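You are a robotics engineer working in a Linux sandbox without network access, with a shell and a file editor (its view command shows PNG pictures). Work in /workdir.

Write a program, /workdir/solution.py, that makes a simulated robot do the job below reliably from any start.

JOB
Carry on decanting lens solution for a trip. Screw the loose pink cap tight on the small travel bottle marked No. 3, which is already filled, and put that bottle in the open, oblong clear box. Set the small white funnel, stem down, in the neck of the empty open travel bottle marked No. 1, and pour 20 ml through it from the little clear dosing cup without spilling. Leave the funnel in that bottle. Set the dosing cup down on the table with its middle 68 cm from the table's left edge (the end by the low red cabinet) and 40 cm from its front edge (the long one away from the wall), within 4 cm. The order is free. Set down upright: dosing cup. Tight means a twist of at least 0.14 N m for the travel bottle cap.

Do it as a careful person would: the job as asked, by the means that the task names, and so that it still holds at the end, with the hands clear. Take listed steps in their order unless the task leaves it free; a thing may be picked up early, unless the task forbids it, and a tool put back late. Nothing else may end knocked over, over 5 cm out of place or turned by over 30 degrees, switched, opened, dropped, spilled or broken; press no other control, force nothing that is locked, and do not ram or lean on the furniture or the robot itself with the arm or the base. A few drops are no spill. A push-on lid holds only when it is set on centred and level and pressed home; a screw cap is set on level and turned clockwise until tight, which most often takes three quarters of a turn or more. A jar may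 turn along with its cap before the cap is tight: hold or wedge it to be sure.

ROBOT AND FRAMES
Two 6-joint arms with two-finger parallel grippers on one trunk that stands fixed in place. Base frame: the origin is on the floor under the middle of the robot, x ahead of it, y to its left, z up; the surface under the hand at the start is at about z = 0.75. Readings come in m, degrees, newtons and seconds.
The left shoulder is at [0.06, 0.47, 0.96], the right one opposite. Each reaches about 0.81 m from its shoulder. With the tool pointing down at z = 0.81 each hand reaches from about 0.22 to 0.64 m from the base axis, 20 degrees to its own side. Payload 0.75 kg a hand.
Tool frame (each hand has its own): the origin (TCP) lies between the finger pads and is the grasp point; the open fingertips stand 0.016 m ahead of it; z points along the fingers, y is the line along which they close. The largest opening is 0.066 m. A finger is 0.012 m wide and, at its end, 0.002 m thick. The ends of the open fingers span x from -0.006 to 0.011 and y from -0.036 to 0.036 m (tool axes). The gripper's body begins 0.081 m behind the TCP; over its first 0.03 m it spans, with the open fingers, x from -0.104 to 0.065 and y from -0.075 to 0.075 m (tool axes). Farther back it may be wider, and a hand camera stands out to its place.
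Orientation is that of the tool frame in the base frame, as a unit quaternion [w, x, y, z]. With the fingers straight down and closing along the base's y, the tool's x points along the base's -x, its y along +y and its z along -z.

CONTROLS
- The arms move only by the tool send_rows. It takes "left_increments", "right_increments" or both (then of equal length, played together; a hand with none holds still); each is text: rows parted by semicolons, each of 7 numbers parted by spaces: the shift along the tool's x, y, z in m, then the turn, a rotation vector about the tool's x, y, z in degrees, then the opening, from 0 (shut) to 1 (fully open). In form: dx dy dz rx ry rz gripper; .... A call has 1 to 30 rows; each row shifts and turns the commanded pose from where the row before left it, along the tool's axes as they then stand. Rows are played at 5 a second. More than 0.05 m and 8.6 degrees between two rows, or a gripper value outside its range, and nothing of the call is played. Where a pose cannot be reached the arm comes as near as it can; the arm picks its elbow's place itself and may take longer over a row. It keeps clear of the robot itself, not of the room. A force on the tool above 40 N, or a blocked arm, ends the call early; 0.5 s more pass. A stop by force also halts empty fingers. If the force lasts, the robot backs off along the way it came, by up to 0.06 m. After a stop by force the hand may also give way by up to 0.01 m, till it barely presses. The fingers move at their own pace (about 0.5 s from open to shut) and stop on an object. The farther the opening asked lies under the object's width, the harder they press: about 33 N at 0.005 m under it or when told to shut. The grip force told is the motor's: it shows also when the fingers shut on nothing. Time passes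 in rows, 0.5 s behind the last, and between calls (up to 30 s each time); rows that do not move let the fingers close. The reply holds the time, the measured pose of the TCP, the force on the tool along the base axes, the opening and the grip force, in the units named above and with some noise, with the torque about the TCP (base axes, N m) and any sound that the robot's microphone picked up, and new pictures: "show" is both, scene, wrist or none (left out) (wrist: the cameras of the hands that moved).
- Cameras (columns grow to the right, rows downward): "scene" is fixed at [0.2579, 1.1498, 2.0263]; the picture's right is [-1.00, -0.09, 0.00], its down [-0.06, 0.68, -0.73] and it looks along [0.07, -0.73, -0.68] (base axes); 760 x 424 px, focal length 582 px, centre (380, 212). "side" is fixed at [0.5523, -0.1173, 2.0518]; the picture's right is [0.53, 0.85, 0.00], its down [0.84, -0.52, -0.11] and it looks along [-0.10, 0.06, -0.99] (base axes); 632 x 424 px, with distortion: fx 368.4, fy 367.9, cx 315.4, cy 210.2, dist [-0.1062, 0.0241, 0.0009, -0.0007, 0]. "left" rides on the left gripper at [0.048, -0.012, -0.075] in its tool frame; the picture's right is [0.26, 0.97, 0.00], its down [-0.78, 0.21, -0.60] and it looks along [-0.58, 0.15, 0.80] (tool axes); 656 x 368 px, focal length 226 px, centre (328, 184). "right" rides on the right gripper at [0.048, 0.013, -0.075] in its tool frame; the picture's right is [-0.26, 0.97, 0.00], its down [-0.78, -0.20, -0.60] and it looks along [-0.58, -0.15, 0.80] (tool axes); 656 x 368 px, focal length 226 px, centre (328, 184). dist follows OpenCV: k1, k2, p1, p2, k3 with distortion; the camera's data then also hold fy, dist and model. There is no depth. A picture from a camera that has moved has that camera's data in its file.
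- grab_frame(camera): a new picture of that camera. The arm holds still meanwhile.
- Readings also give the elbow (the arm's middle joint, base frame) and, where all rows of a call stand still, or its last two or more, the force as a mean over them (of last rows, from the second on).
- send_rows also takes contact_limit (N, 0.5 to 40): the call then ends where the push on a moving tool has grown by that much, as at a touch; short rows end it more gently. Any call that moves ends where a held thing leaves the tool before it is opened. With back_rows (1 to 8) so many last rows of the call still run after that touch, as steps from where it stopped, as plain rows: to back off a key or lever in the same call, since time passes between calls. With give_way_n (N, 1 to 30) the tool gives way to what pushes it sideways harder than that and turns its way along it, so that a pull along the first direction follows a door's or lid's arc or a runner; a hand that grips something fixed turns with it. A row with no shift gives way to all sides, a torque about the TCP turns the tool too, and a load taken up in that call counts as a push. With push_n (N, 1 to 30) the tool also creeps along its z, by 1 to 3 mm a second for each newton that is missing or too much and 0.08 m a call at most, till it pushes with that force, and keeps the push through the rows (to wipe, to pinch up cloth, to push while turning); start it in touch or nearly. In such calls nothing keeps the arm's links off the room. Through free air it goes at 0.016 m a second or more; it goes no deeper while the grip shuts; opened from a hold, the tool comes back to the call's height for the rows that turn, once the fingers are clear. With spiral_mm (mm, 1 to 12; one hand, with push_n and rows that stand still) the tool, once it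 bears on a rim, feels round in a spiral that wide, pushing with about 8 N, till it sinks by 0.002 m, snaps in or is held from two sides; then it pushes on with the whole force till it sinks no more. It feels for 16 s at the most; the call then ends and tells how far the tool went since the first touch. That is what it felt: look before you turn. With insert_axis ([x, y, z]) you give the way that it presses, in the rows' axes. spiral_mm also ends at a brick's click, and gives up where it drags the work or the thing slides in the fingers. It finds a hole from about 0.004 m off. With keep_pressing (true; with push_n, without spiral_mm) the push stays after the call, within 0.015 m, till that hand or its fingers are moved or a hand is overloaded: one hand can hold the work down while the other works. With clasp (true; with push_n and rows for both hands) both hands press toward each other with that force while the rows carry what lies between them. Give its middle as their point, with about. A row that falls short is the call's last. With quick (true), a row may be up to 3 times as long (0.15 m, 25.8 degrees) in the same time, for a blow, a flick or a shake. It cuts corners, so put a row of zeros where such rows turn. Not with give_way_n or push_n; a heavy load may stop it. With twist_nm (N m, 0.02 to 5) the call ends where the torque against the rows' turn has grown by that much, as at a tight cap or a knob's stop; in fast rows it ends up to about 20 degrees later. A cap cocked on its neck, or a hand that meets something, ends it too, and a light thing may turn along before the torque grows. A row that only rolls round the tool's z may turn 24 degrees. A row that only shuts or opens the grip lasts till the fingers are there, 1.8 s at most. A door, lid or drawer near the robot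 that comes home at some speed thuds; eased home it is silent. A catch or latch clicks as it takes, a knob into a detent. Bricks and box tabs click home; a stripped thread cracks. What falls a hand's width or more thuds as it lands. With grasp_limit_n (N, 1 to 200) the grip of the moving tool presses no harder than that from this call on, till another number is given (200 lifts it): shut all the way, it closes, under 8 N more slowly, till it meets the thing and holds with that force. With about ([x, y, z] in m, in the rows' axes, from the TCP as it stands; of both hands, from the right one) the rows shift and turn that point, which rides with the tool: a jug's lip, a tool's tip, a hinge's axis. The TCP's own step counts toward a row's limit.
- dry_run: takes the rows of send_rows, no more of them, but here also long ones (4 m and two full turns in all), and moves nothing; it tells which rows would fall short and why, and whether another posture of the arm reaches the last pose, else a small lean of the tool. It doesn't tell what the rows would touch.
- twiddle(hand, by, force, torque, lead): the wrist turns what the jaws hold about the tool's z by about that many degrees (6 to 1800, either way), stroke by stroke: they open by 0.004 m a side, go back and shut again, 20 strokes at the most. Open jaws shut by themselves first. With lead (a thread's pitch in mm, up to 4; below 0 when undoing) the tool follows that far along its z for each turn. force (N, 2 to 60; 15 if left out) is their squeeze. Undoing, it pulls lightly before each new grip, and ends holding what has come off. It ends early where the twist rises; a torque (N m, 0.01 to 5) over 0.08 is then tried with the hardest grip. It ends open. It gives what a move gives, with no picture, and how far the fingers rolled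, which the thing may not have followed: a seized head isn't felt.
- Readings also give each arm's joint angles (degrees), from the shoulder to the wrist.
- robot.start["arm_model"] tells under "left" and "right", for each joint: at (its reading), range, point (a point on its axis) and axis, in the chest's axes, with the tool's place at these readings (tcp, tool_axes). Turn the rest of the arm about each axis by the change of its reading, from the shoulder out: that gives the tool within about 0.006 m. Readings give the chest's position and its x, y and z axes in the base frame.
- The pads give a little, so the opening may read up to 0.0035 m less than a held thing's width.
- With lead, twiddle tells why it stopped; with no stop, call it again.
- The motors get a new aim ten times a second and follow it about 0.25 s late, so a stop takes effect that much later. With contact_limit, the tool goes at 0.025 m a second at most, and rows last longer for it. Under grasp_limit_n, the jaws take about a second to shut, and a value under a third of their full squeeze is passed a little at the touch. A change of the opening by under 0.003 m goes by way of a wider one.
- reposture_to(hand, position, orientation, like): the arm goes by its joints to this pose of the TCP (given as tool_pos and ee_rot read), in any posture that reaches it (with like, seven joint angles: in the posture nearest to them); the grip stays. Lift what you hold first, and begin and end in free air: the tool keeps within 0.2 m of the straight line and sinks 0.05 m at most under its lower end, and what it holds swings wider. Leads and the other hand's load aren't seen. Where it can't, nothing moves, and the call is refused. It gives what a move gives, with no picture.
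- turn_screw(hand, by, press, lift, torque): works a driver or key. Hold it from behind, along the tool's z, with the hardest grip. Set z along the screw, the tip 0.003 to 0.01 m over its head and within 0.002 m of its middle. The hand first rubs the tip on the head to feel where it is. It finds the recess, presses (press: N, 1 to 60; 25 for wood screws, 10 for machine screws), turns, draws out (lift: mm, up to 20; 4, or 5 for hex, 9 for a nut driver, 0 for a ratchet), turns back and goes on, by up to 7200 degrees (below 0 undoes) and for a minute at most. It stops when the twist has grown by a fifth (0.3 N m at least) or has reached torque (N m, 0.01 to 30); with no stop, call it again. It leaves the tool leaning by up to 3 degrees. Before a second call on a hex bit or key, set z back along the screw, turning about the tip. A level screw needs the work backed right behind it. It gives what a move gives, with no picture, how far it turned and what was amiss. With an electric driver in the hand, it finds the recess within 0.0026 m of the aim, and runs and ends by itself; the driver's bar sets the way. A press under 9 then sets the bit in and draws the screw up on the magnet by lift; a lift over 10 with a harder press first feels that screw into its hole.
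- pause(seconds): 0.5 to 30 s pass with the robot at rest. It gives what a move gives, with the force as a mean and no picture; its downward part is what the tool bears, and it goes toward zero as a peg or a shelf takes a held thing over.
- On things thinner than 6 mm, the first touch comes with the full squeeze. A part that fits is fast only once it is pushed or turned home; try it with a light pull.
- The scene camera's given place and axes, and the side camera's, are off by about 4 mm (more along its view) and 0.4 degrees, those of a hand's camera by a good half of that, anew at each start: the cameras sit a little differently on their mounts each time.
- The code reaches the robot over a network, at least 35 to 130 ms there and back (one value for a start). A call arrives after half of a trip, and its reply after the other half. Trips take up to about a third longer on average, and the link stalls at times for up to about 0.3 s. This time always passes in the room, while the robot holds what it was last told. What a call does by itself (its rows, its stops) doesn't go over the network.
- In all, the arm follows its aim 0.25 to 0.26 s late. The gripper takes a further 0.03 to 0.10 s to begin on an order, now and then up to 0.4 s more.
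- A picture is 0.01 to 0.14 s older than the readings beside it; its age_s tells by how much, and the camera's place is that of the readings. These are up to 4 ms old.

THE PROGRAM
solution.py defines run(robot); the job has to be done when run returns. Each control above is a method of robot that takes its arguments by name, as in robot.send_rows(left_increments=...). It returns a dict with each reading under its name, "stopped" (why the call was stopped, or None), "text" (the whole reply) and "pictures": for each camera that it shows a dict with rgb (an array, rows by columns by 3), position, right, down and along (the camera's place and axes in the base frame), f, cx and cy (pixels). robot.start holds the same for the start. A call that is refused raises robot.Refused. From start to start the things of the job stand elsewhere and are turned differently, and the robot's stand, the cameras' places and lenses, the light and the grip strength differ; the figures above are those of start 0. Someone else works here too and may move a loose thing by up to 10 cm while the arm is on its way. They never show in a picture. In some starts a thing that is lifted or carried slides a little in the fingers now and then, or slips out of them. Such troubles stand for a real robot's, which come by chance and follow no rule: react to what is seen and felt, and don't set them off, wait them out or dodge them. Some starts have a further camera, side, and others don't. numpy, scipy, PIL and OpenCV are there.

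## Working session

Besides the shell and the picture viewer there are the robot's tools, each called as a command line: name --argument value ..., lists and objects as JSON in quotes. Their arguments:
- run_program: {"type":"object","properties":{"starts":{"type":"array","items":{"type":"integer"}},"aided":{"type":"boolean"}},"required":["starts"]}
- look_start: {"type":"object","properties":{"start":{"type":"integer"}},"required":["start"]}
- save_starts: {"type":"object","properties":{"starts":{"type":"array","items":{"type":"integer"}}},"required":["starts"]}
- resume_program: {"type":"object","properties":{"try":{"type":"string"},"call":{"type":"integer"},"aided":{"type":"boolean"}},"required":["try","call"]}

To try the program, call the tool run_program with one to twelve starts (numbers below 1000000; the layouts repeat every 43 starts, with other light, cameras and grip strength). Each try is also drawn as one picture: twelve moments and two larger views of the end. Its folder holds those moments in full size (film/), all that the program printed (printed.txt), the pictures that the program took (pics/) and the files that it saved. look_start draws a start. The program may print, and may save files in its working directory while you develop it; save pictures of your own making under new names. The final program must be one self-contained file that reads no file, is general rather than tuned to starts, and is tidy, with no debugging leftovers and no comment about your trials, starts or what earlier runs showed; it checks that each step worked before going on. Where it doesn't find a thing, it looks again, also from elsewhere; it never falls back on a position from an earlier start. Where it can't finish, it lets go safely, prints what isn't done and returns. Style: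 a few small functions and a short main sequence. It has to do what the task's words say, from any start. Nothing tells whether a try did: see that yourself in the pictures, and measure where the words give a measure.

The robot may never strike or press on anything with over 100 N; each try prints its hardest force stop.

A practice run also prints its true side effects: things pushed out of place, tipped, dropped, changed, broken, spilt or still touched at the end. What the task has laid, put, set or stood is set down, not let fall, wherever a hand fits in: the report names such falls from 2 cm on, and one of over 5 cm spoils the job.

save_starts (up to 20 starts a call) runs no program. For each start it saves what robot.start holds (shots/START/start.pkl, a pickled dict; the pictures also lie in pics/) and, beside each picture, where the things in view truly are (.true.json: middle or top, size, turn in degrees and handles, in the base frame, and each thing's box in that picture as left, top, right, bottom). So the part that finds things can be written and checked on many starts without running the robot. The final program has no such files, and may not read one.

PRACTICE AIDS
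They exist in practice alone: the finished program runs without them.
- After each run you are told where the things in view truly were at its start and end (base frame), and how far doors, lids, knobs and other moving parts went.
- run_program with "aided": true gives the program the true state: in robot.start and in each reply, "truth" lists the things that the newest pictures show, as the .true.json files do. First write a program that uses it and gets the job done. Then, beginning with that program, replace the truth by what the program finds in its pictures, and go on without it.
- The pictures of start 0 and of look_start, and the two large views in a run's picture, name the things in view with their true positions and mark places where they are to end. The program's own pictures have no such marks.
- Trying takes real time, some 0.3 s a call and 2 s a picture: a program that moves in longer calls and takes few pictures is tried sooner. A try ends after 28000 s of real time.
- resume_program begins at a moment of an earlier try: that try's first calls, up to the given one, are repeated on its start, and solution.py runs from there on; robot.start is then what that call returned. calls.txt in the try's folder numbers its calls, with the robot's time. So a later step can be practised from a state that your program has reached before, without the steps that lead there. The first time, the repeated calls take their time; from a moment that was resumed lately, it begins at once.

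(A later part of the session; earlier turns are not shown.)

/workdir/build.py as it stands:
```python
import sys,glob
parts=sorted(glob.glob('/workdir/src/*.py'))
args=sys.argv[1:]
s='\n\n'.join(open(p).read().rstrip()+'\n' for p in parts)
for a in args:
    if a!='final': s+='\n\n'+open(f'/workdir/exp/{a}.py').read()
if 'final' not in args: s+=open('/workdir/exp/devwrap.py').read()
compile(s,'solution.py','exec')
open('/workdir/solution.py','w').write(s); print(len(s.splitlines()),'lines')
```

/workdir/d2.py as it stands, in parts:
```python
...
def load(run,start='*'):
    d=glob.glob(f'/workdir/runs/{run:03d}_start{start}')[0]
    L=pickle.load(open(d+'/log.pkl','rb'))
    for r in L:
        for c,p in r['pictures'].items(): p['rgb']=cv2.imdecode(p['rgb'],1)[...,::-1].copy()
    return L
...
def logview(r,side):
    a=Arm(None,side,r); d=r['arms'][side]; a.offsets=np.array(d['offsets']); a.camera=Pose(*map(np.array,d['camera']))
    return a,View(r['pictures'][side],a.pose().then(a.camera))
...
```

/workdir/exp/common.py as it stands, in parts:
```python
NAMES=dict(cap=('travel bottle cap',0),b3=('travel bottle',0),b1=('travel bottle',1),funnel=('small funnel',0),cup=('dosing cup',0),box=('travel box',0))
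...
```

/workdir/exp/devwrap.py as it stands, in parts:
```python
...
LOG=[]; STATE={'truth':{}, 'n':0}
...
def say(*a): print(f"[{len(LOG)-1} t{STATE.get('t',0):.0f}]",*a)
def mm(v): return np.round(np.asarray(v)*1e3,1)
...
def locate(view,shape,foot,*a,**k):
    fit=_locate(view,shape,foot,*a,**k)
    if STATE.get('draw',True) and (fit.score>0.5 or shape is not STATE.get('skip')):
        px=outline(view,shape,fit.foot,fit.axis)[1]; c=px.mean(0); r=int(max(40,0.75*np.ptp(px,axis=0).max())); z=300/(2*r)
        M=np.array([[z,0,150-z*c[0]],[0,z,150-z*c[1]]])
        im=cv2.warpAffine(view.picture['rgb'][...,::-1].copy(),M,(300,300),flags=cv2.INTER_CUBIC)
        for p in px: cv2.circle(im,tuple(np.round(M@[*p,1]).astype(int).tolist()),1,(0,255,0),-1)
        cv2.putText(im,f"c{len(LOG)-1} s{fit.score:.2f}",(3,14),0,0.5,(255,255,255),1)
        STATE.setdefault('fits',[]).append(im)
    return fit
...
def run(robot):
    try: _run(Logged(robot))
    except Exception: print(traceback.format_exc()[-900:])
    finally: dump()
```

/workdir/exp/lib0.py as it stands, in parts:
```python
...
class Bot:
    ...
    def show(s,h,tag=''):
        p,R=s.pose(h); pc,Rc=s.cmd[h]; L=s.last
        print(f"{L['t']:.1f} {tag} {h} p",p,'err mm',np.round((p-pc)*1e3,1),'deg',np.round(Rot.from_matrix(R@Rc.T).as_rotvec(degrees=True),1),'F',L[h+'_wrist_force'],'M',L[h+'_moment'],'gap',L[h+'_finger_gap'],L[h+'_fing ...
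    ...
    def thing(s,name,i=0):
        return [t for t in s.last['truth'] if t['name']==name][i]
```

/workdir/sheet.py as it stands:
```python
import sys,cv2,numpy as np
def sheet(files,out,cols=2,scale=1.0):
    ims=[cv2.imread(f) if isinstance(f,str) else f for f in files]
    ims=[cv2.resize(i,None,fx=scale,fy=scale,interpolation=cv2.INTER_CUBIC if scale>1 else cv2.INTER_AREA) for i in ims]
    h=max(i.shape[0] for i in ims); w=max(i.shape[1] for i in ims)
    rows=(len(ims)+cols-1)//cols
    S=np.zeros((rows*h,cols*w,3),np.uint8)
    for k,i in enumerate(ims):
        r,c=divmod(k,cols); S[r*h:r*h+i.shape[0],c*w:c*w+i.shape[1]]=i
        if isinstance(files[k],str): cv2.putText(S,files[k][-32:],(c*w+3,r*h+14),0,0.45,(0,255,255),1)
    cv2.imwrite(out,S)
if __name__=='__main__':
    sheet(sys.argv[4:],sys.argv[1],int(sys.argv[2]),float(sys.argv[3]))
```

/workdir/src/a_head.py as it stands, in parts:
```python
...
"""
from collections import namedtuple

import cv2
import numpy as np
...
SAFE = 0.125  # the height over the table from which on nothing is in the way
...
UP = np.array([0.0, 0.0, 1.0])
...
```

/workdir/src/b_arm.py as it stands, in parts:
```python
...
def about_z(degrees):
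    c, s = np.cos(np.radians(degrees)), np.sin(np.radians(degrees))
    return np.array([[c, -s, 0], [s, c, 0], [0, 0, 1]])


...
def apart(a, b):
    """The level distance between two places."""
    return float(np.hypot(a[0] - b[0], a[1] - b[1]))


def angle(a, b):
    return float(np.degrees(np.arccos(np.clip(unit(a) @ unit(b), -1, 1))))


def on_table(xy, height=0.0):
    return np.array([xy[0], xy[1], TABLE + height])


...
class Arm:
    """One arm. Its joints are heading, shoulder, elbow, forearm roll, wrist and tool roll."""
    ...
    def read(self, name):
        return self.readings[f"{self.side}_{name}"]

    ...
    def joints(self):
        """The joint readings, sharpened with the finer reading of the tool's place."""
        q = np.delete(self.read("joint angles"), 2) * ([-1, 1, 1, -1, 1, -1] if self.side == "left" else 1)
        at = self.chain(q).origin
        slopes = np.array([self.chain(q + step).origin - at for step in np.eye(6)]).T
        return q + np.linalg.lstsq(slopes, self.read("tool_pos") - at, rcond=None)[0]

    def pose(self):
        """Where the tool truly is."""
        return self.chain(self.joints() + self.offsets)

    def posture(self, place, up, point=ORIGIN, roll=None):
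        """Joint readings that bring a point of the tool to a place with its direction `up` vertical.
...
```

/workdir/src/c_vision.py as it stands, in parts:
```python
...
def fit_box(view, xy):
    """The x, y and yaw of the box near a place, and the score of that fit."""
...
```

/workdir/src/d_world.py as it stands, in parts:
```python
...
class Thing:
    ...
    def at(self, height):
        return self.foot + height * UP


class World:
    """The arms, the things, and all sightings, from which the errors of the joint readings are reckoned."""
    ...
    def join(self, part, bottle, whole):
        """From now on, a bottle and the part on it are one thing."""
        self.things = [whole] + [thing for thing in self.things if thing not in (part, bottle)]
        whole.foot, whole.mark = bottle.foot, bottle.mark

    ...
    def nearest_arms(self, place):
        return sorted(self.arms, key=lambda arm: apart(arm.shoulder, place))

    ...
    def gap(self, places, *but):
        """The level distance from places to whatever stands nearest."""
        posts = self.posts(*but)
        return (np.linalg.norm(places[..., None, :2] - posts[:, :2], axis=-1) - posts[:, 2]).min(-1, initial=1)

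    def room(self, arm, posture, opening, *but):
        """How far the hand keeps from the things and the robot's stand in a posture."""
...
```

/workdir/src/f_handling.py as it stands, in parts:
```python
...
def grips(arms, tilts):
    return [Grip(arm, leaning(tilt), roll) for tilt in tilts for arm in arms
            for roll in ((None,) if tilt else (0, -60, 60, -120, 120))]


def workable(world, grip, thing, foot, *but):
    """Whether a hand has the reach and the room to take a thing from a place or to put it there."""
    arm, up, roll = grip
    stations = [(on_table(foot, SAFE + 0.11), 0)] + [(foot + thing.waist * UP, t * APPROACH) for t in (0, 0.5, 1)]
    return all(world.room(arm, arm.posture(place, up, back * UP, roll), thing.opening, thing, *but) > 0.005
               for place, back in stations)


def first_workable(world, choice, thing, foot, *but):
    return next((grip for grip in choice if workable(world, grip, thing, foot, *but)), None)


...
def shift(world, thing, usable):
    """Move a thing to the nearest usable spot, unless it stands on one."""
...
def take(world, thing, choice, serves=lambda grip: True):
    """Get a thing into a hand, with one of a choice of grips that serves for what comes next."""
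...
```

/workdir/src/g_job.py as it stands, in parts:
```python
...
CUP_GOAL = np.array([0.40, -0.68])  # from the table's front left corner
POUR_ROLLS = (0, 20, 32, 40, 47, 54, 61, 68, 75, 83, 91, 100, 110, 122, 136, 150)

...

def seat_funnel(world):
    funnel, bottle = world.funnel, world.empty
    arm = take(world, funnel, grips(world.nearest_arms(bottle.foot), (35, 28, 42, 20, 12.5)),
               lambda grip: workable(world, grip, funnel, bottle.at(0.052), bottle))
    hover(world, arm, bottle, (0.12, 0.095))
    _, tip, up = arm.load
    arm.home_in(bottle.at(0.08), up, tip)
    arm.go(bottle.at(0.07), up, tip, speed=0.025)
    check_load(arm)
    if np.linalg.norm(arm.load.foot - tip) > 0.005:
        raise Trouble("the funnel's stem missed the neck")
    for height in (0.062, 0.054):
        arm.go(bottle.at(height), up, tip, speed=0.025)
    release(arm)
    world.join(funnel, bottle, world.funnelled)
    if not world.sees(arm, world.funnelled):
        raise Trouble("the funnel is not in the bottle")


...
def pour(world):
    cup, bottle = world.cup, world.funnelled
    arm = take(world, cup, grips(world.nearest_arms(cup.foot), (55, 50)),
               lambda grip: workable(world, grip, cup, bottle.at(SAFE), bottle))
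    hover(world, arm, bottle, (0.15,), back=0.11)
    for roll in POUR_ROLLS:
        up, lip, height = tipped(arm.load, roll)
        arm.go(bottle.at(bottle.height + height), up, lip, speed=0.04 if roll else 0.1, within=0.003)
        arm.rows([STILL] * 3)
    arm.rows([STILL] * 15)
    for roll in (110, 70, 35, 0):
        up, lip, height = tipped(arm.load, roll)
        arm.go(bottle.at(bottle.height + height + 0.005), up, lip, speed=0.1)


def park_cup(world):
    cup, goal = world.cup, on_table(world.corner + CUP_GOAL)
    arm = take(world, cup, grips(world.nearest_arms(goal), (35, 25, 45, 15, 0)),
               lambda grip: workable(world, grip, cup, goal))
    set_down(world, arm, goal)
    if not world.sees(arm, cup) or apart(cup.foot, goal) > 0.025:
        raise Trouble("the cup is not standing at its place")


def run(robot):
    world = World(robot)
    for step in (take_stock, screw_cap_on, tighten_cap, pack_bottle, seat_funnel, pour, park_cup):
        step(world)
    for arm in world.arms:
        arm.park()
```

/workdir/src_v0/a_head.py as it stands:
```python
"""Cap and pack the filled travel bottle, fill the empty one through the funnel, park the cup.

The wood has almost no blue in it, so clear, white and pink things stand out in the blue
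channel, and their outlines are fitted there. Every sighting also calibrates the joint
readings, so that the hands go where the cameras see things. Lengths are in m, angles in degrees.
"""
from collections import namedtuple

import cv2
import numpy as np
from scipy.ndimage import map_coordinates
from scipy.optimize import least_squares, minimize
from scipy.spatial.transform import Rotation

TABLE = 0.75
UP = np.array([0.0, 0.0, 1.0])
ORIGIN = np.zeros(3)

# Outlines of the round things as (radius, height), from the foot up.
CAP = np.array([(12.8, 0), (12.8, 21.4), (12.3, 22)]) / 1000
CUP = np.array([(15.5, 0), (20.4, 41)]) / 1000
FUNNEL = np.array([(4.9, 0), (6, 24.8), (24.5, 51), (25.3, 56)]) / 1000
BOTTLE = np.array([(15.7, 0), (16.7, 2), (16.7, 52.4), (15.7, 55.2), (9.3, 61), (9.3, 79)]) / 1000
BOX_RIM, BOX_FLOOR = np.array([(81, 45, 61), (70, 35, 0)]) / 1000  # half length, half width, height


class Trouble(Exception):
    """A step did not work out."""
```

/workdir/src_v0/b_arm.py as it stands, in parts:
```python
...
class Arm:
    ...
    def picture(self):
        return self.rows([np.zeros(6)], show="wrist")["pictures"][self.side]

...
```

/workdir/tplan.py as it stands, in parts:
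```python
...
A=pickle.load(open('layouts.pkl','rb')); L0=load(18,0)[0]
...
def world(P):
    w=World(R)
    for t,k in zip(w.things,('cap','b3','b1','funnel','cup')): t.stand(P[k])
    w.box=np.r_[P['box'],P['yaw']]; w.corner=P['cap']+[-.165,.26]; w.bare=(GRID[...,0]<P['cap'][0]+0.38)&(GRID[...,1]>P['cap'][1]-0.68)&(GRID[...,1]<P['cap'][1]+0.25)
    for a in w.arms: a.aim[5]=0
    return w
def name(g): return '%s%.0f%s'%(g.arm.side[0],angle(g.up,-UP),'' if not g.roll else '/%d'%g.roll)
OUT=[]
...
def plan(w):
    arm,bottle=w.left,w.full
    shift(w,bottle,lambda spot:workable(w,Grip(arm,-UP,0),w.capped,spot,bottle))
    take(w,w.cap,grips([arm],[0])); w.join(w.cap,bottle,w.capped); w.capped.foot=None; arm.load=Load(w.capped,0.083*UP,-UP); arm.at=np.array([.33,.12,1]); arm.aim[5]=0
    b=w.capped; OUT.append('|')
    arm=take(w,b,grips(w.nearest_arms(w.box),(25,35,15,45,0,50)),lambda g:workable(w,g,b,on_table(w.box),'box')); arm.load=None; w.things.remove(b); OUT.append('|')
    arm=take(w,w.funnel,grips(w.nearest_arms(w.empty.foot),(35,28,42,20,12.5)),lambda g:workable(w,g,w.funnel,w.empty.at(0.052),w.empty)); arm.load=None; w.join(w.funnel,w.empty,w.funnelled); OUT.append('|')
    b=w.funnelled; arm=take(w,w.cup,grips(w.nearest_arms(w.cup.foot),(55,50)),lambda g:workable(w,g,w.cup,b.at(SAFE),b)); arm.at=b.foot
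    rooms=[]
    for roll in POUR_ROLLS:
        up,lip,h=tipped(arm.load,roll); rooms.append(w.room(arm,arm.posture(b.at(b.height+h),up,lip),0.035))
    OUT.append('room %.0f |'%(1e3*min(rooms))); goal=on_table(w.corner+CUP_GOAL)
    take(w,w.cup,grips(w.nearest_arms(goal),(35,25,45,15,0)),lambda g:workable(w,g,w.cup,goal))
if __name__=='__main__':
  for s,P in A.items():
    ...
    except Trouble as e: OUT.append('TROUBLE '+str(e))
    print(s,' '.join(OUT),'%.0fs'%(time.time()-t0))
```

```bash
cd /workdir; python3 - <<'E'
p='src/f_handling.py'; s=open(p).read()
s=s.replace("(0, -60, 60, -120, 120)","(0, -40, 40, -80, 80, -120, 120)")
s=s.replace("on_table(foot, SAFE + 0.11)","on_table(foot, SAFE + thing.waist + 0.025)")
open(p,'w').write(s)
p='src/a_head.py'; s=open(p).read()
s=s.replace("from collections import namedtuple\n","from collections import namedtuple\nfrom copy import copy\n")
open(p,'w').write(s)
p='src/g_job.py'; s=open(p).read()
s=s.replace('''def seat_funnel(world):''','''def free_cup(world):
    """Move the cup if the bottle, with the funnel in it, would keep the pouring hand from it."""
    later = copy(world)
    later.join(world.funnel, world.empty, world.funnelled)
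    choice = grips(world.nearest_arms(world.cup.foot), POUR_TILTS)
    shift(world, world.cup, lambda spot: first_workable(later, choice, world.cup, spot))


def seat_funnel(world):''')
s=s.replace("cup.foot), (55, 50))","cup.foot), POUR_TILTS)").replace("POUR_ROLLS = (","POUR_TILTS = (55, 50)\nPOUR_ROLLS = (")
s=s.replace('''    cup, goal = world.cup, on_table(world.corner + CUP_GOAL)
''','''    cup, middle = world.cup, on_table(world.corner + CUP_GOAL)
    goal = max([middle] + [middle + about_z(turn) @ [0.012, 0, 0] for turn in range(0, 360, 45)],
               key=lambda spot: min(world.gap(spot, cup), 0.1))
''')
s=s.replace("pack_bottle, seat_funnel","pack_bottle, free_cup, seat_funnel")
open(p,'w').write(s)
s=open('tplan.py').read()
s=s.replace("    arm=take(w,w.funnel","    free_cup(w); arm=take(w,w.funnel").replace("goal=on_table(w.corner+CUP_GOAL)","middle=on_table(w.corner+CUP_GOAL); goal=max([middle]+[middle+about_z(t)@[0.012,0,0] for t in range(0,360,45)],key=lambda s:min(w.gap(s,w.cup),0.1))")
s=s.replace("    print(s,' '.join(OUT)","    if len(OUT)!=10 or len(sys.argv)>1: print(s,' '.join(OUT)")
open('tplan.py','w').write(s)
E
python3 tplan.py | cut -c1-120 | awk '{print}' | grep -v "^[0-9]* cap:l0 | ->[0-9] bot:... | fun:.\(35\|28\) | cup:r55 room 9 | [0-9]s"; cat > t18.py <<'E'
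exec(open('tplan.py').read().split("if __name__")[0])
for s in (12,16,32):
    P=A[s]; w=world(P); print(s,{k:np.round(P[k],3) for k in ('funnel','b1','cup')})
    w.things=[w.empty,w.cup,w.funnel]; foot=w.funnel.foot
    out=[]
    for g in grips(w.arms,(12.5,20,28,35)):
        out.append(name(g)+':'+','.join('%.0f'%(1e3*w.room(g.arm,g.arm.posture(foot+0.053*UP,g.up,b*UP,g.roll),0.066,w.funnel)) for b in (0,.035,.07))+'/%d'%workable(w,g,w.funnel,w.empty.at(.052),w.empty))
    print('  ',' '.join(out).replace('-1000','x'))
E
python3 t18.py
```

```text
1 3:l25 ->2 cap:l0 | ->1 bot:r25 | fun:l35 | cup:r55 room 9 | 0s
3 3:l25 ->3 cap:l0 | ->1 bot:r50 | fun:l28 | cup:r55 room 9 | 0s
4 3:l25 ->2 cap:l0 | ->1 bot:l35 | fun:r35 | cup:r55 room 9 | 0s
5 cap:l0 | ->1 bot:l45 | cup:r25 ->4 fun:r35 | cup:r55 room 9 | 0s
6 3:l25 ->2 cap:l0 | ->1 bot:l25 | fun:r35 | cup:r55 room 9 | 0s
10 3:l25 ->4 cap:l0 | ->1 bot:r50 | fun:r35 | cup:r55 room 9 | 0s
11 cap:l0/-40 | ->1 bot:r35 | cup:r35 ->2 fun:r35 | cup:r55 room 9 | 0s
12 cap:l0 | ->1 bot:r35 | fun:r13 | cup:r55 room 9 | 0s
13 3:r25 ->10 cap:l0 | ->1 bot:r45 | fun:r35 | cup:r55 room 9 | 0s
16 cap:l0 | ->1 bot:r45 | fun:r0/40 ->2 fun:r28 | cup:r55 room 9 | 0s
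19 cap:l0/-40 | ->6 bot:r35 | fun:r35 | cup:r55 room 9 | 0s
20 3:l25 ->2 cap:l0 | ->1 bot:l35 | fun:l35 | cup:r55 room 9 | 0s
23 cap:l0 | ->1 bot:l25 | cup:r0/40 ->6 fun:r35 | cup:r55 room 9 | 0s
28 3:l25 ->6 cap:l0 | ->1 bot:l45 | fun:l35 | cup:r55 room 9 | 0s
29 cap:l0/-40 | ->6 bot:r45 | fun:l35 | cup:r55 room 9 | 0s
30 3:l25 ->4 cap:l0 | ->1 bot:r45 | fun:r20 | cup:r55 room 9 | 0s
31 3:r25 ->12 cap:l0 | ->1 bot:r50 | fun:r35 | cup:r55 room 9 | 0s
32 cap:l0 | ->1 bot:l25 | fun:l0/-40 ->3 fun:r35 | cup:r55 room 9 | 0s
12 {'funnel': array([0.239, 0.111]), 'b1': array([ 0.285, -0.069]), 'cup': array([ 0.497, -0.313])}
   l13:6,17,30/1 r13:5,16,31/1 l20:3,14,26/1 r20:3,14,27/1 l28:-1,10,21/1 r28:-0,11,23/1 l35:-5,6,16/1 r35:-3,8,19/1
16 {'funnel': array([ 0.226, -0.092]), 'b1': array([ 0.453, -0.138]), 'cup': array([ 0.51 , -0.268])}
   l13:-7,4,23/0 r13:-7,5,23/1 l20:-9,2,20/0 r20:-9,2,19/1 l28:-11,-0,15/0 r28:-11,-1,15/1 l35:-12,-2,11/0 r35:-12,-3,10/1
32 {'funnel': array([0.221, 0.167]), 'b1': array([ 0.32 , -0.075]), 'cup': array([ 0.465, -0.308])}
   l13:-11,1,21/1 r13:x,x,x/1 l20:-13,-2,18/1 r20:-14,-2,18/1 l28:-16,-6,13/1 r28:-15,-4,14/1 l35:-17,-9,9/1 r35:-16,-6,10/1
```

```bash
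cd /workdir; cat > exp/hooks.py <<'E'
KEY={'the pink cap':'cap','bottle No. 3':'b3','bottle No. 1':'b1','the funnel':'funnel','the dosing cup':'cup','the capped bottle':'b3','the bottle with the funnel':'b1'}
NOTES=[]
def note(*a): NOTES.append(f"[{len(LOG)-1} t{STATE.get('t',0):.0f}] "+' '.join(str(x) for x in a)); open('dev.txt','w').write('\n'.join(NOTES)+'\n')
def true_of(thing,near):
    L=[t for t in STATE.get('list',[]) if t['name']==NAMES[KEY[thing.name]][0] and 'centre' in t]
    return min(L,key=lambda t:apart(t['centre'],near)) if L else None
def im(v): return np.round(mm(v)).astype(int)
_sees=World.sees
def sees(s,arm,thing,view=None):
    old=thing.foot; STATE['scores']=[]; ok=_sees(s,arm,thing,view); t=true_of(thing,thing.foot)
    if STATE.get('step')!='take_stock': note('  sees',arm.side[0],KEY[thing.name],ok,STATE['scores'],'moved',mm(thing.foot-old),'err',t and (im(thing.foot-t['centre'])[:2],t['tilt']))
    return ok
World.sees=sees
_check_load=check_load
def check_load(arm,view=None):
    old=arm.load; STATE['scores']=[]
    try: return _check_load(arm,view)
    finally:
        new=arm.load or old; t=true_of(old.thing,arm.pose().origin)
        note('  load',arm.side[0],KEY[old.thing.name],STATE['scores'],'foot',mm(new.foot),'up',np.round(np.degrees(np.cross(new.up,arm.up)),1),'gap',arm.read('finger_gap'),'true tilt',t and t['tilt'],'z',t and t['centre'][2])
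def traced(name,show=lambda *a,**k:''):
    f=globals()[name]
    def g(*a,**k):
        note(name,show(*a,**k))
        if show.__code__.co_argcount==0: STATE['step']=name
        try: return f(*a,**k)
        except Trouble as e:
            if not getattr(e,'told',0): e.told=1; note('TROUBLE',e); say('TROUBLE in',name,e)
            raise
    globals()[name]=g
for n in ('take_stock','screw_cap_on','tighten_cap','pack_bottle','free_cup','seat_funnel','pour','park_cup'): traced(n)
traced('pick',lambda w,g,t:(KEY[t.name],g.arm.side,round(angle(g.up,-UP)),g.roll))
traced('set_down',lambda w,a,f,*r:(a.side,im(f).tolist()))
traced('find',lambda w,*t:[KEY[x.name] for x in t])
_call=Arm.call
def call(s,control,**a):
    r=_call(s,control,**a)
    if r['stopped'] or 'short' in r['text'] or 'push_n' in a or 'twist_nm' in a or 'hear' in r['text'] or 'sound' in r['text']:
        note('  call',s.side[0],r['stopped'],[l[:150] for l in r['text'].split('\n') if not l.startswith(('left','right','t:','chest'))][:3],'tcp',im(s.pose().origin),'q5',round(s.joints()[5]),'F',s.read('wrist_force'),'M',s.read('moment'))
    return r
Arm.call=call
E
python3 - <<'E'
p='/workdir/exp/devwrap.py'; s=open(p).read()
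s=s.replace("    if STATE.get('draw',True) and (fit.score>0.5 or shape is not STATE.get('skip')):","    STATE.setdefault('scores',[]).append(round(float(fit.score),2))\n    if STATE.get('step')!='take_stock':")
s=s.replace("    except Exception: print(traceback.format_exc()[-900:])","    except Trouble: pass\n    except Exception: print(traceback.format_exc()[-900:])")
open(p,'w').write(s)
E
python3 build.py common hooks
```

```text
1174 lines
```

run_program --starts '[0,1,2,3]' --aided true

```text
start 0: the program ran to its end; ended at 280 s after 108 calls; force stops 0; side effects: spare bottle/cap is still touched; spare bottle/cap does not stay where it was left; picture: runs/019_start0/film.png
truly, at the start (base frame, m): travel bottle middle [0.542, 0.259, 0.79], turned 51.0 degrees; travel box middle [0.586, -0.027, 0.78], turned 80.0 degrees; small funnel middle [0.454, 0.057, 0.778], turned 42.0 degrees; travel bottle middle [0.365, -0.044, 0.79], turned 59.0 degrees; dosing cup middle [0.443, -0.332, 0.771], turned -110.0 degrees; table top [0.615, -0.02, 0.75], turned -90.0 degrees; travel bottle cap middle [0.33, 0.19, 0.761], turned -90.0 degrees
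truly, at the end (base frame, m): travel bottle middle [0.542, 0.259, 0.79], turned 51.0 degrees; travel box middle [0.586, -0.027, 0.78], turned 80.0 degrees; small funnel middle [0.454, 0.057, 0.778], turned 42.0 degrees; travel bottle middle [0.365, -0.044, 0.79], turned 59.0 degrees; dosing cup middle [0.443, -0.332, 0.771], turned -110.0 degrees; table top [0.615, -0.02, 0.75], turned -90.0 degrees; travel bottle cap middle [0.541, 0.258, 0.87], turned 85.0 degrees; lens solution bottle cap middle [0.895, 0.198, 0.902], turned 94.0 degrees; lens solution bottle flip lid middle [0.896, 0.197, 0.913], turned to -0.0 degrees (shut 0.0, open 150.0); microfibre cloth middle [0.543, -0.592, 0.753], its own corners [[0.454, -0.51, 0.753], [0.461, -0.676, 0.753], [0.627, -0.672, 0.753], [0.621, -0.506, 0.753]], 100% lying open; lens solution bottle middle [0.895, 0.198, 0.828], turned 94.0 degrees; artificial flower pot middle [0.874, 0.294, 0.848], turned -90.0 degrees; travel bottle cap middle [0.83, 0.03, 0.761], turned -90.0 degrees
truly, parts that move: lens solution bottle flip lid turns from 0 (shut) to 150 (open) degrees: -0 at the start, -0 to -0 on the way, -0 at the end; kitchen scale tare button slides from 0 (shut) to 2 (open) mm: -0 at the start, -0 to -0 on the way, -0 at the end
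[108 t280] TROUBLE in screw_cap_on cannot see bottle No. 3 from above

start 1: the program ran to its end; ended at 403 s after 158 calls; force stops 0; side effects: spare bottle/cap is still touched; picture: runs/019_start1/film.png
truly, at the start (base frame, m): travel bottle middle [0.445, 0.052, 0.79], turned -134.0 degrees; travel box middle [0.615, -0.142, 0.78], turned 159.0 degrees; small funnel middle [0.344, -0.072, 0.778], turned -177.0 degrees; travel bottle middle [0.337, -0.148, 0.79], turned -179.0 degrees; dosing cup middle [0.409, -0.328, 0.771], turned 160.0 degrees; table top [0.565, -0.07, 0.75], turned -90.0 degrees; travel bottle cap middle [0.28, 0.14, 0.761], turned -90.0 degrees
truly, at the end (base frame, m): travel bottle middle [0.557, -0.177, 0.943], turned 18.0 degrees; travel box middle [0.615, -0.142, 0.78], turned 159.0 degrees; small funnel middle [0.344, -0.072, 0.778], turned -177.0 degrees; travel bottle middle [0.337, -0.148, 0.79], turned -179.0 degrees; dosing cup middle [0.409, -0.328, 0.771], turned 160.0 degrees; table top [0.565, -0.07, 0.75], turned -90.0 degrees; travel bottle cap middle [0.557, -0.178, 0.977], turned -130.0 degrees; lid middle [0.78, -0.2, 0.768], turned -90.0 degrees; travel bottle cap middle [0.78, -0.02, 0.761], turned -90.0 degrees; travel bottle cap middle [0.846, -0.458, 0.823], turned -128.0 degrees; lens solution bottle flip lid middle [0.846, 0.147, 0.913], turned to -0.0 degrees (shut 0.0, open 150.0); lens solution bottle cap middle [0.846, 0.147, 0.902], turned 94.0 degrees; travel bottle middle [0.846, -0.458, 0.79], turned -128.0 degrees
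truly, parts that move: lens solution bottle flip lid turns from 0 (shut) to 150 (open) degrees: -0 at the start, -0 to -0 on the way, -0 at the end
[158 t402] TROUBLE in pack_bottle the box is no longer where it was

start 2: the program ran to its end; ended at 259 s after 99 calls; force stops 0; side effects: spare bottle/cap is still touched; picture: runs/019_start2/film.png
truly, at the start (base frame, m): travel bottle middle [0.449, 0.245, 0.79], turned -10.0 degrees; travel box middle [0.594, 0.001, 0.78], turned -56.0 degrees; small funnel middle [0.381, 0.113, 0.778], turned -109.0 degrees; travel bottle middle [0.404, -0.084, 0.79], turned -156.0 degrees; dosing cup middle [0.467, -0.336, 0.771], turned 48.0 degrees; table top [0.615, -0.02, 0.75], turned -90.0 degrees; travel bottle cap middle [0.33, 0.19, 0.761], turned -90.0 degrees
truly, at the end (base frame, m): travel bottle middle [0.449, 0.245, 0.79], turned -10.0 degrees; travel box middle [0.594, 0.001, 0.78], turned -56.0 degrees; small funnel middle [0.381, 0.113, 0.778], turned -109.0 degrees; travel bottle middle [0.404, -0.084, 0.79], turned -156.0 degrees; dosing cup middle [0.467, -0.336, 0.771], turned 48.0 degrees; table top [0.615, -0.02, 0.75], turned -90.0 degrees; travel bottle cap middle [0.449, 0.245, 0.875], turned 86.0 degrees; microfibre cloth middle [0.543, -0.592, 0.753], its own corners [[0.454, -0.51, 0.753], [0.46, -0.676, 0.753], [0.627, -0.672, 0.753], [0.621, -0.506, 0.753]], 100% lying open; lens case cap middle [0.684, -0.525, 0.783], turned -90.0 degrees; lens solution bottle cap middle [0.896, 0.197, 0.902], turned 94.0 degrees
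truly, parts that move: kitchen scale tare button slides from 0 (shut) to 2 (open) mm: -0 at the start, -0 to -0 on the way, -0 at the end; lens solution bottle flip lid turns from 0 (shut) to 150 (open) degrees: -0 at the start, -0 to -0 on the way, -0 at the end
[99 t259] TROUBLE in screw_cap_on cannot see bottle No. 3 from above

start 3: the program ran to its end; ended at 295 s after 121 calls; force stops 0; side effects: spare bottle/cap is still touched; spare bottle/cap does not stay where it was left; picture: runs/019_start3/film.png
truly, at the start (base frame, m): travel bottle middle [0.452, 0.051, 0.79], turned -172.0 degrees; travel box middle [0.649, -0.05, 0.78], turned 101.0 degrees; small funnel middle [0.248, 0.026, 0.778], turned -94.0 degrees; travel bottle middle [0.36, 0.011, 0.79], turned -171.0 degrees; dosing cup middle [0.388, -0.406, 0.771], turned -37.0 degrees; table top [0.565, -0.07, 0.75], turned -90.0 degrees; travel bottle cap middle [0.28, 0.14, 0.761], turned -90.0 degrees
truly, at the end (base frame, m): travel bottle middle [0.447, 0.129, 0.79], turned -166.0 degrees; travel box middle [0.649, -0.05, 0.78], turned 101.0 degrees; small funnel middle [0.248, 0.026, 0.778], turned -94.0 degrees; travel bottle middle [0.36, 0.011, 0.79], turned -171.0 degrees; dosing cup middle [0.388, -0.406, 0.771], turned -37.0 degrees; table top [0.565, -0.07, 0.75], turned -90.0 degrees; travel bottle cap middle [0.447, 0.131, 0.872], turned 85.0 degrees; microfibre cloth middle [0.493, -0.642, 0.753], its own corners [[0.404, -0.56, 0.753], [0.41, -0.726, 0.753], [0.577, -0.722, 0.753], [0.571, -0.556, 0.753]], 100% lying open; travel bottle cap middle [0.78, -0.02, 0.761], turned -90.0 degrees; lens solution bottle cap middle [0.846, 0.147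, 0.902], turned 94.0 degrees; lens solution bottle flip lid middle [0.846, 0.147, 0.913], turned to -0.0 degrees (shut 0.0, open 150.0); lens solution bottle middle [0.846, 0.147, 0.828], turned 94.0 degrees; artificial flower pot middle [0.824, 0.244, 0.848], turned -90.0 degrees; lens case cap middle [0.665, -0.611, 0.783], turned -90.0 degrees
truly, parts that move: lens solution bottle flip lid turns from 0 (shut) to 150 (open) degrees: -0 at the start, -0 to -0 on the way, -0 at the end; kitchen scale tare button slides from 0 (shut) to 2 (open) mm: -0 at the start, -0 to -0 on the way, -0 at the end
[121 t295] TROUBLE in screw_cap_on cannot see bottle No. 3 from above
```

```bash
cd /workdir; tail -n 12 runs/019_start0/dev.txt | cut -c1-200; echo; tail -n 28 runs/019_start1/dev.txt | cut -c1-330; python3 sheet.py v/a.png 1 1 runs/019_start0/fits0.jpg
```

```text
[72 t190]   sees l cap True [0.92] moved [-2.   1.  -0.4] err (array([-7,  2]), 0)
[78 t202]   load l cap [0.75] foot [-0.8 -0.  19.2] up [ 0.7  0.1 -0. ] gap 0.0251 true tilt 0 z 0.882
[82 t220]   load l cap [0.24] foot [-0.8 -0.  19.2] up [0. 0. 0.] gap 0.0251 true tilt 1 z 0.909
[82 t220]   sees l b3 True [0.52] moved [-1.9  1.4 -3.5] err (array([-8,  3]), 0)
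[84 t223]   load l cap [0.2] foot [-0.8 -0.  19.2] up [0. 0. 0.] gap 0.0251 true tilt 1 z 0.868
[84 t223]   sees l b3 False [0.38, 0.38] moved [0. 0. 0.] err (array([-8,  3]), 0)
[84 t223] find ['b3']
[106 t277]   load l cap [0.26] foot [-0.8 -0.  19.2] up [0. 0. 0.] gap 0.0247 true tilt 1 z 0.909
[106 t277]   sees l b3 True [0.58] moved [ 0.2 -1.3 -3.4] err (array([-8,  3]), 0)
[108 t280]   load l cap [0.2] foot [-0.8 -0.  19.2] up [0. 0. 0.] gap 0.0247 true tilt 1 z 0.87
[108 t280]   sees l b3 False [0.43, 0.43] moved [0. 0. 0.] err (array([-8,  3]), 0)
[108 t280] TROUBLE cannot see bottle No. 3 from above

[75 t199]   sees l b3 True [0.75] moved [ 0.2 -0.5 -0.1] err (array([1, 1]), 0)
[81 t212]   load l b3 [0.41] foot [20.3  0.4 42.2] up [ 0.5  0.1 -0.2] gap 0.0328 true tilt 2 z 0.904
[81 t212] set_down ('left', [400, 85, 750])
[85 t218]   load l b3 [0.58] foot [20.4  0.4 42.5] up [ 0.   0.3 -0. ] gap 0.0328 true tilt 1 z 0.812
[91 t228]   sees l b3 True [0.71] moved [ 1.7 -0.7  0. ] err (array([1, 1]), 0)
[91 t228] pick ('cap', 'left', 0, 0)
[94 t233]   sees l cap True [0.86] moved [ 1.2 -0.3 -1.3] err (array([2, 0]), 0)
[97 t238]   sees l cap True [0.91] moved [-0.6 -0.   0.5] err (array([1, 0]), 0)
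[103 t250]   load l cap [0.7] foot [-0.7 -0.1 19.6] up [ 0.5 -0.3 -0. ] gap 0.0252 true tilt 0 z 0.885
[107 t268]   load l cap [0.53] foot [-0.4 -0.4 18.7] up [-0.4  0.7 -0. ] gap 0.0252 true tilt 1 z 0.909
[107 t268]   sees l b3 True [0.73] moved [-1.1 -0.1 -2.8] err (array([0, 1]), 0)
[109 t270]   load l cap [0.32] foot [-0.4 -0.4 18.7] up [0. 0. 0.] gap 0.0252 true tilt 1 z 0.871
[109 t270]   sees l b3 True [0.52] moved [ 0.2 -0.3  1. ] err (array([0, 1]), 0)
[114 t278]   call l None [] tcp [401  84 836] q5 -160 F [5.9, -5.1, 10.1] M [0.45, 0.23, -0.01]
[115 t283]   call l None [] tcp [400  81 834] q5 155 F [3.3, -4.7, 13.0] M [0.43, 0.34, 0.0]
[119 t289]   load l b3 [0.44] foot [-0.6 -0.3 85.5] up [-0.7 -1.9  0. ] gap 0.025 true tilt 1 z 0.914
[119 t289] tighten_cap 
[124 t311]   load l b3 [0.57] foot [-0.1 -0.4 81.6] up [-0.1 -0.   0. ] gap 0.0248 true tilt 1 z 0.957
[130 t340]   call l stopped in row 30 (left hand): the torque grew by the amount asked; the commanded pose is now the measured one ['stopped in row 30 (left hand): the torque grew by the amount asked; the commanded pose is now the measured one'] tcp [ 331  122 1005] q5 12 F [-4.3, 6.5, -5.2] M [-0.46, -0.18, 0.07]
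[134 t353] pack_bottle 
[134 t353] set_down ('left', [325, 115, 750])
[138 t359]   load l b3 [0.69] foot [-0.   0.3 82. ] up [ 0.7 -0.3 -0. ] gap 0.0248 true tilt 1 z 0.812
[144 t369]   sees l b3 True [0.81] moved [ 1.3  0.6 -0.2] err (array([1, 2]), 0)
[144 t369] pick ('b3', 'right', 25, None)
[147 t380]   sees r b3 True [0.75] moved [-0.5 -0.8 -0.2] err (array([1, 1]), 0)
[150 t384]   sees r b3 True [0.71] moved [ 0.  -0.1  0.1] err (array([1, 1]), 0)
[156 t396]   load r b3 [0.46] foot [33.9  1.2 69.9] up [ 0.6  1.1 -0.3] gap 0.0252 true tilt 1 z 0.909
[158 t402] TROUBLE the box is no longer where it was
```

View /workdir/runs/019_start0/fits0.jpg

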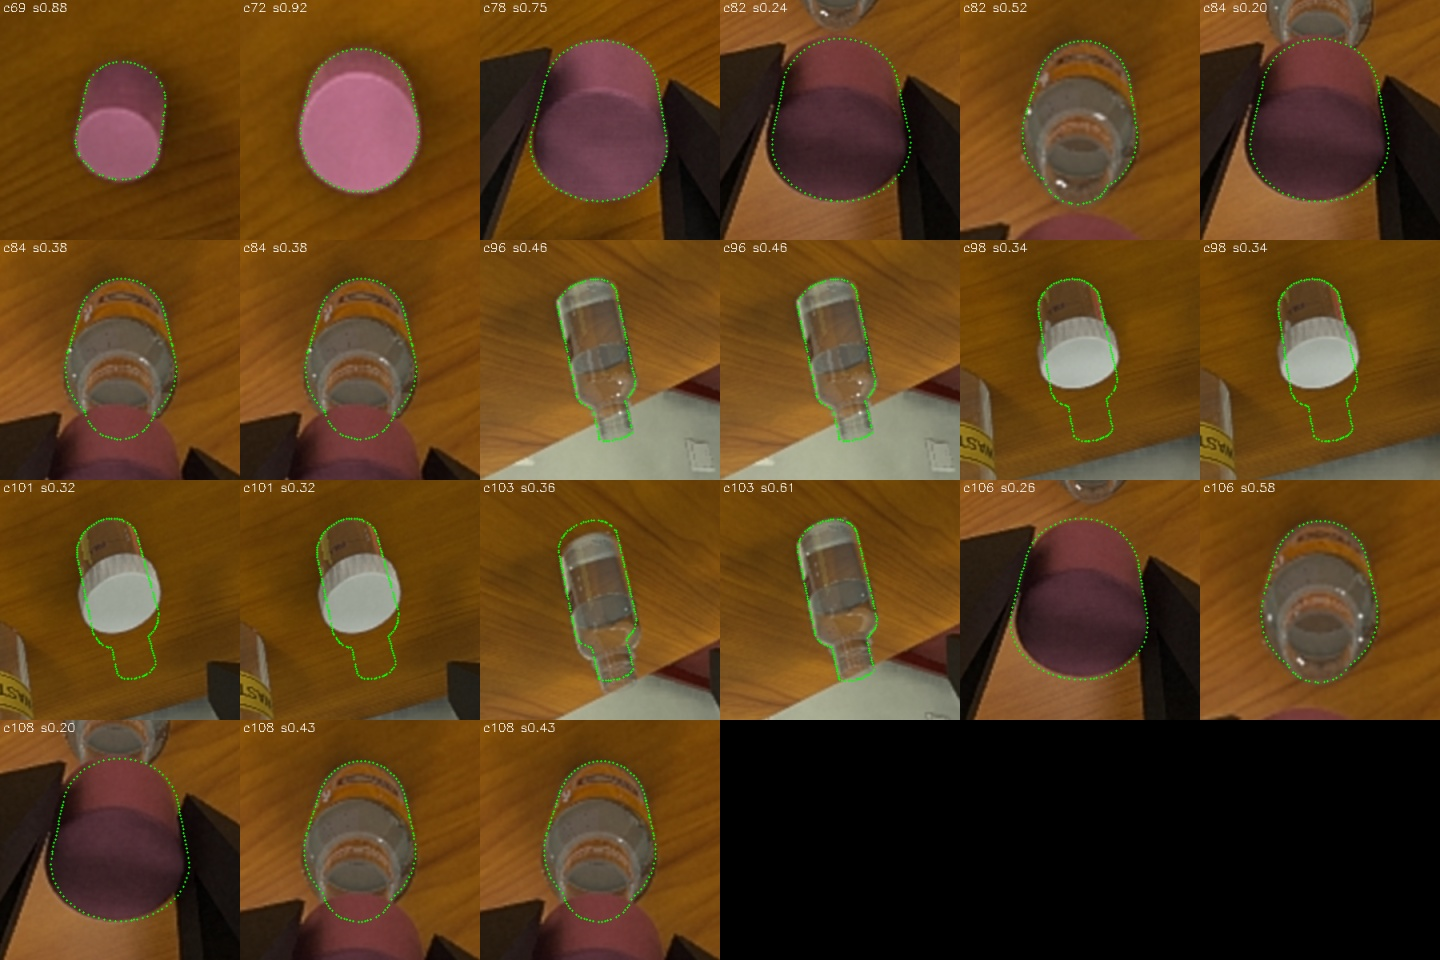

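```bash
cd /workdir; cat > t19.py <<'E'
from d2 import *
L=load(19,1); ims=[]
for k in (124,158):
    r=L[k]; side=list(r['pictures'])[0]; a,v=logview(r,side); ims.append(v.picture['rgb'][...,::-1].copy())
print(fit_box(v,[0.615,-0.142]))
sheet(ims,'v/a.png',2)
for k in range(125,134): r=L[k]; print(k,r['call'],r['t'],r['left_moment'],r['right_moment'],r['right_finger_gap'],r['left_joint angles'][-1])
E
python3 t19.py
```

```text
(array([  0.6193,  -0.1417, 157.7677]), np.float64(0.5861760973930359))
125 send_rows 315.9 [-0.17, -0.24, -0.05] [-0.16, 0.36, -0.06] 0.066 59.5
126 send_rows 321.0 [-0.15, -0.16, 0.0] [-0.31, 0.21, -0.08] 0.066 59.5
127 send_rows 323.2 [-0.11, -0.17, -0.05] [0.32, -0.16, 0.05] 0.066 59.5
128 send_rows 327.0 [-0.08, -0.1, -0.03] [0.3, -0.07, -0.09] 0.066 59.6
129 send_rows 329.6 [-0.11, 0.01, 0.02] [-0.31, 0.13, -0.05] 0.0304 59.6
130 send_rows 339.6 [-0.46, -0.18, 0.07] [0.31, -0.18, -0.06] 0.0302 -12.5
131 send_rows 341.0 [-0.38, -0.17, 0.02] [0.32, -0.11, -0.01] 0.066 -12.5
132 send_rows 344.6 [-0.28, -0.17, 0.02] [-0.34, 0.16, -0.04] 0.066 -12.5
133 send_rows 348.8 [-0.21, -0.11, 0.01] [0.23, -0.23, -0.07] 0.066 -12.5
```

View /workdir/v/a.png

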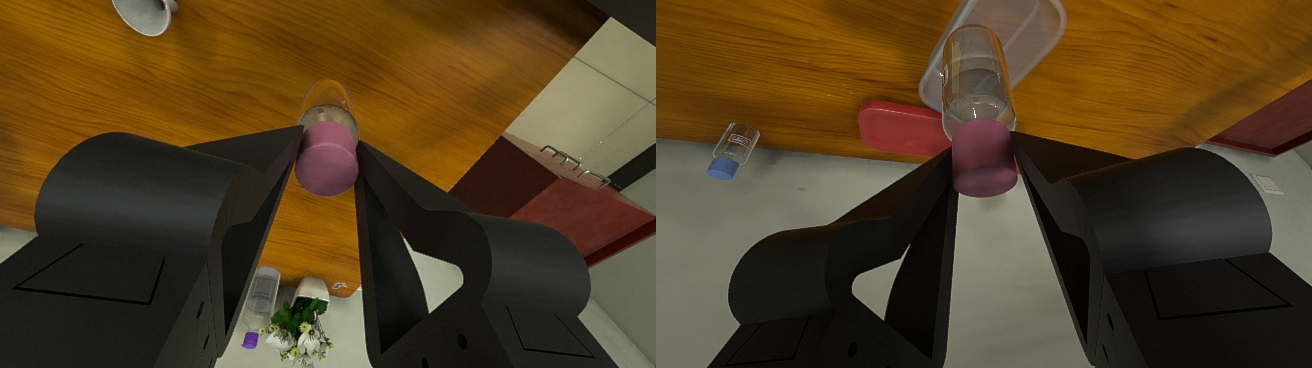

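```bash
cd /workdir; python3 - <<'E'
from d2 import *
L=load(19,1)
for k in (109,119,124,138,144,158):
    print(k,[ (t['name'],t['centre'],t['yaw'],{a:b for a,b in t.items() if a not in('name','centre','yaw','size','tilt','box')}) for t in L[k]['truth'] if 'bottle' in t['name'] and 'centre' in t and apart(t['centre'],L[k]['left_tool_pos' if k<150 else 'right_tool_pos'])<0.05])
E
grep -il "twist\|N m" runs/*/printed.txt | head; ls runs
```

```text
109 [('travel bottle', [0.401, 0.083, 0.79], -134.0, {'foot_top_z': [0.75, 0.829]}), ('travel bottle cap', [0.4, 0.083, 0.871], 78.0, {'foot_top_z': [0.859, 0.882]})]
119 [('travel bottle', [0.399, 0.084, 0.914], -159.0, {'foot_top_z': [0.874, 0.954]}), ('travel bottle cap', [0.398, 0.083, 0.948], 124.0, {'foot_top_z': [0.937, 0.96]})]
124 [('travel bottle', [0.331, 0.117, 0.957], 52.0, {'foot_top_z': [0.917, 0.998]}), ('travel bottle cap', [0.331, 0.118, 0.992], -25.0, {'foot_top_z': [0.98, 1.003]})]
138 [('travel bottle', [0.324, 0.113, 0.812], 50.0, {'foot_top_z': [0.772, 0.852]}), ('travel bottle cap', [0.323, 0.113, 0.845], -98.0, {'foot_top_z': [0.834, 0.857]})]
144 [('travel bottle', [0.325, 0.114, 0.79], 51.0, {'foot_top_z': [0.75, 0.829]}), ('travel bottle cap', [0.325, 0.114, 0.823], -97.0, {'foot_top_z': [0.812, 0.835]})]
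158 [('travel bottle', [0.557, -0.177, 0.943], 18.0, {'foot_top_z': [0.903, 0.983]}), ('travel bottle cap', [0.557, -0.178, 0.977], -130.0, {'foot_top_z': [0.965, 0.988]})]
003_start0
004_start0
004_start2
005_start0
005_start2
006_start2
007_start2
008_start2
009_start2
010_start2
011_start2
012_start2
013_start2
014_start2
015_start2
015_start5
016_start2
016_start5
016_start9
017_start0
017_start1
017_start11
017_start13
017_start16
017_start23
017_start28
017_start3
017_start31
017_start4
017_start5
017_start7
018_start0
018_start23
018_start3
018_start31
019_start0
019_start1
019_start2
019_start3
```

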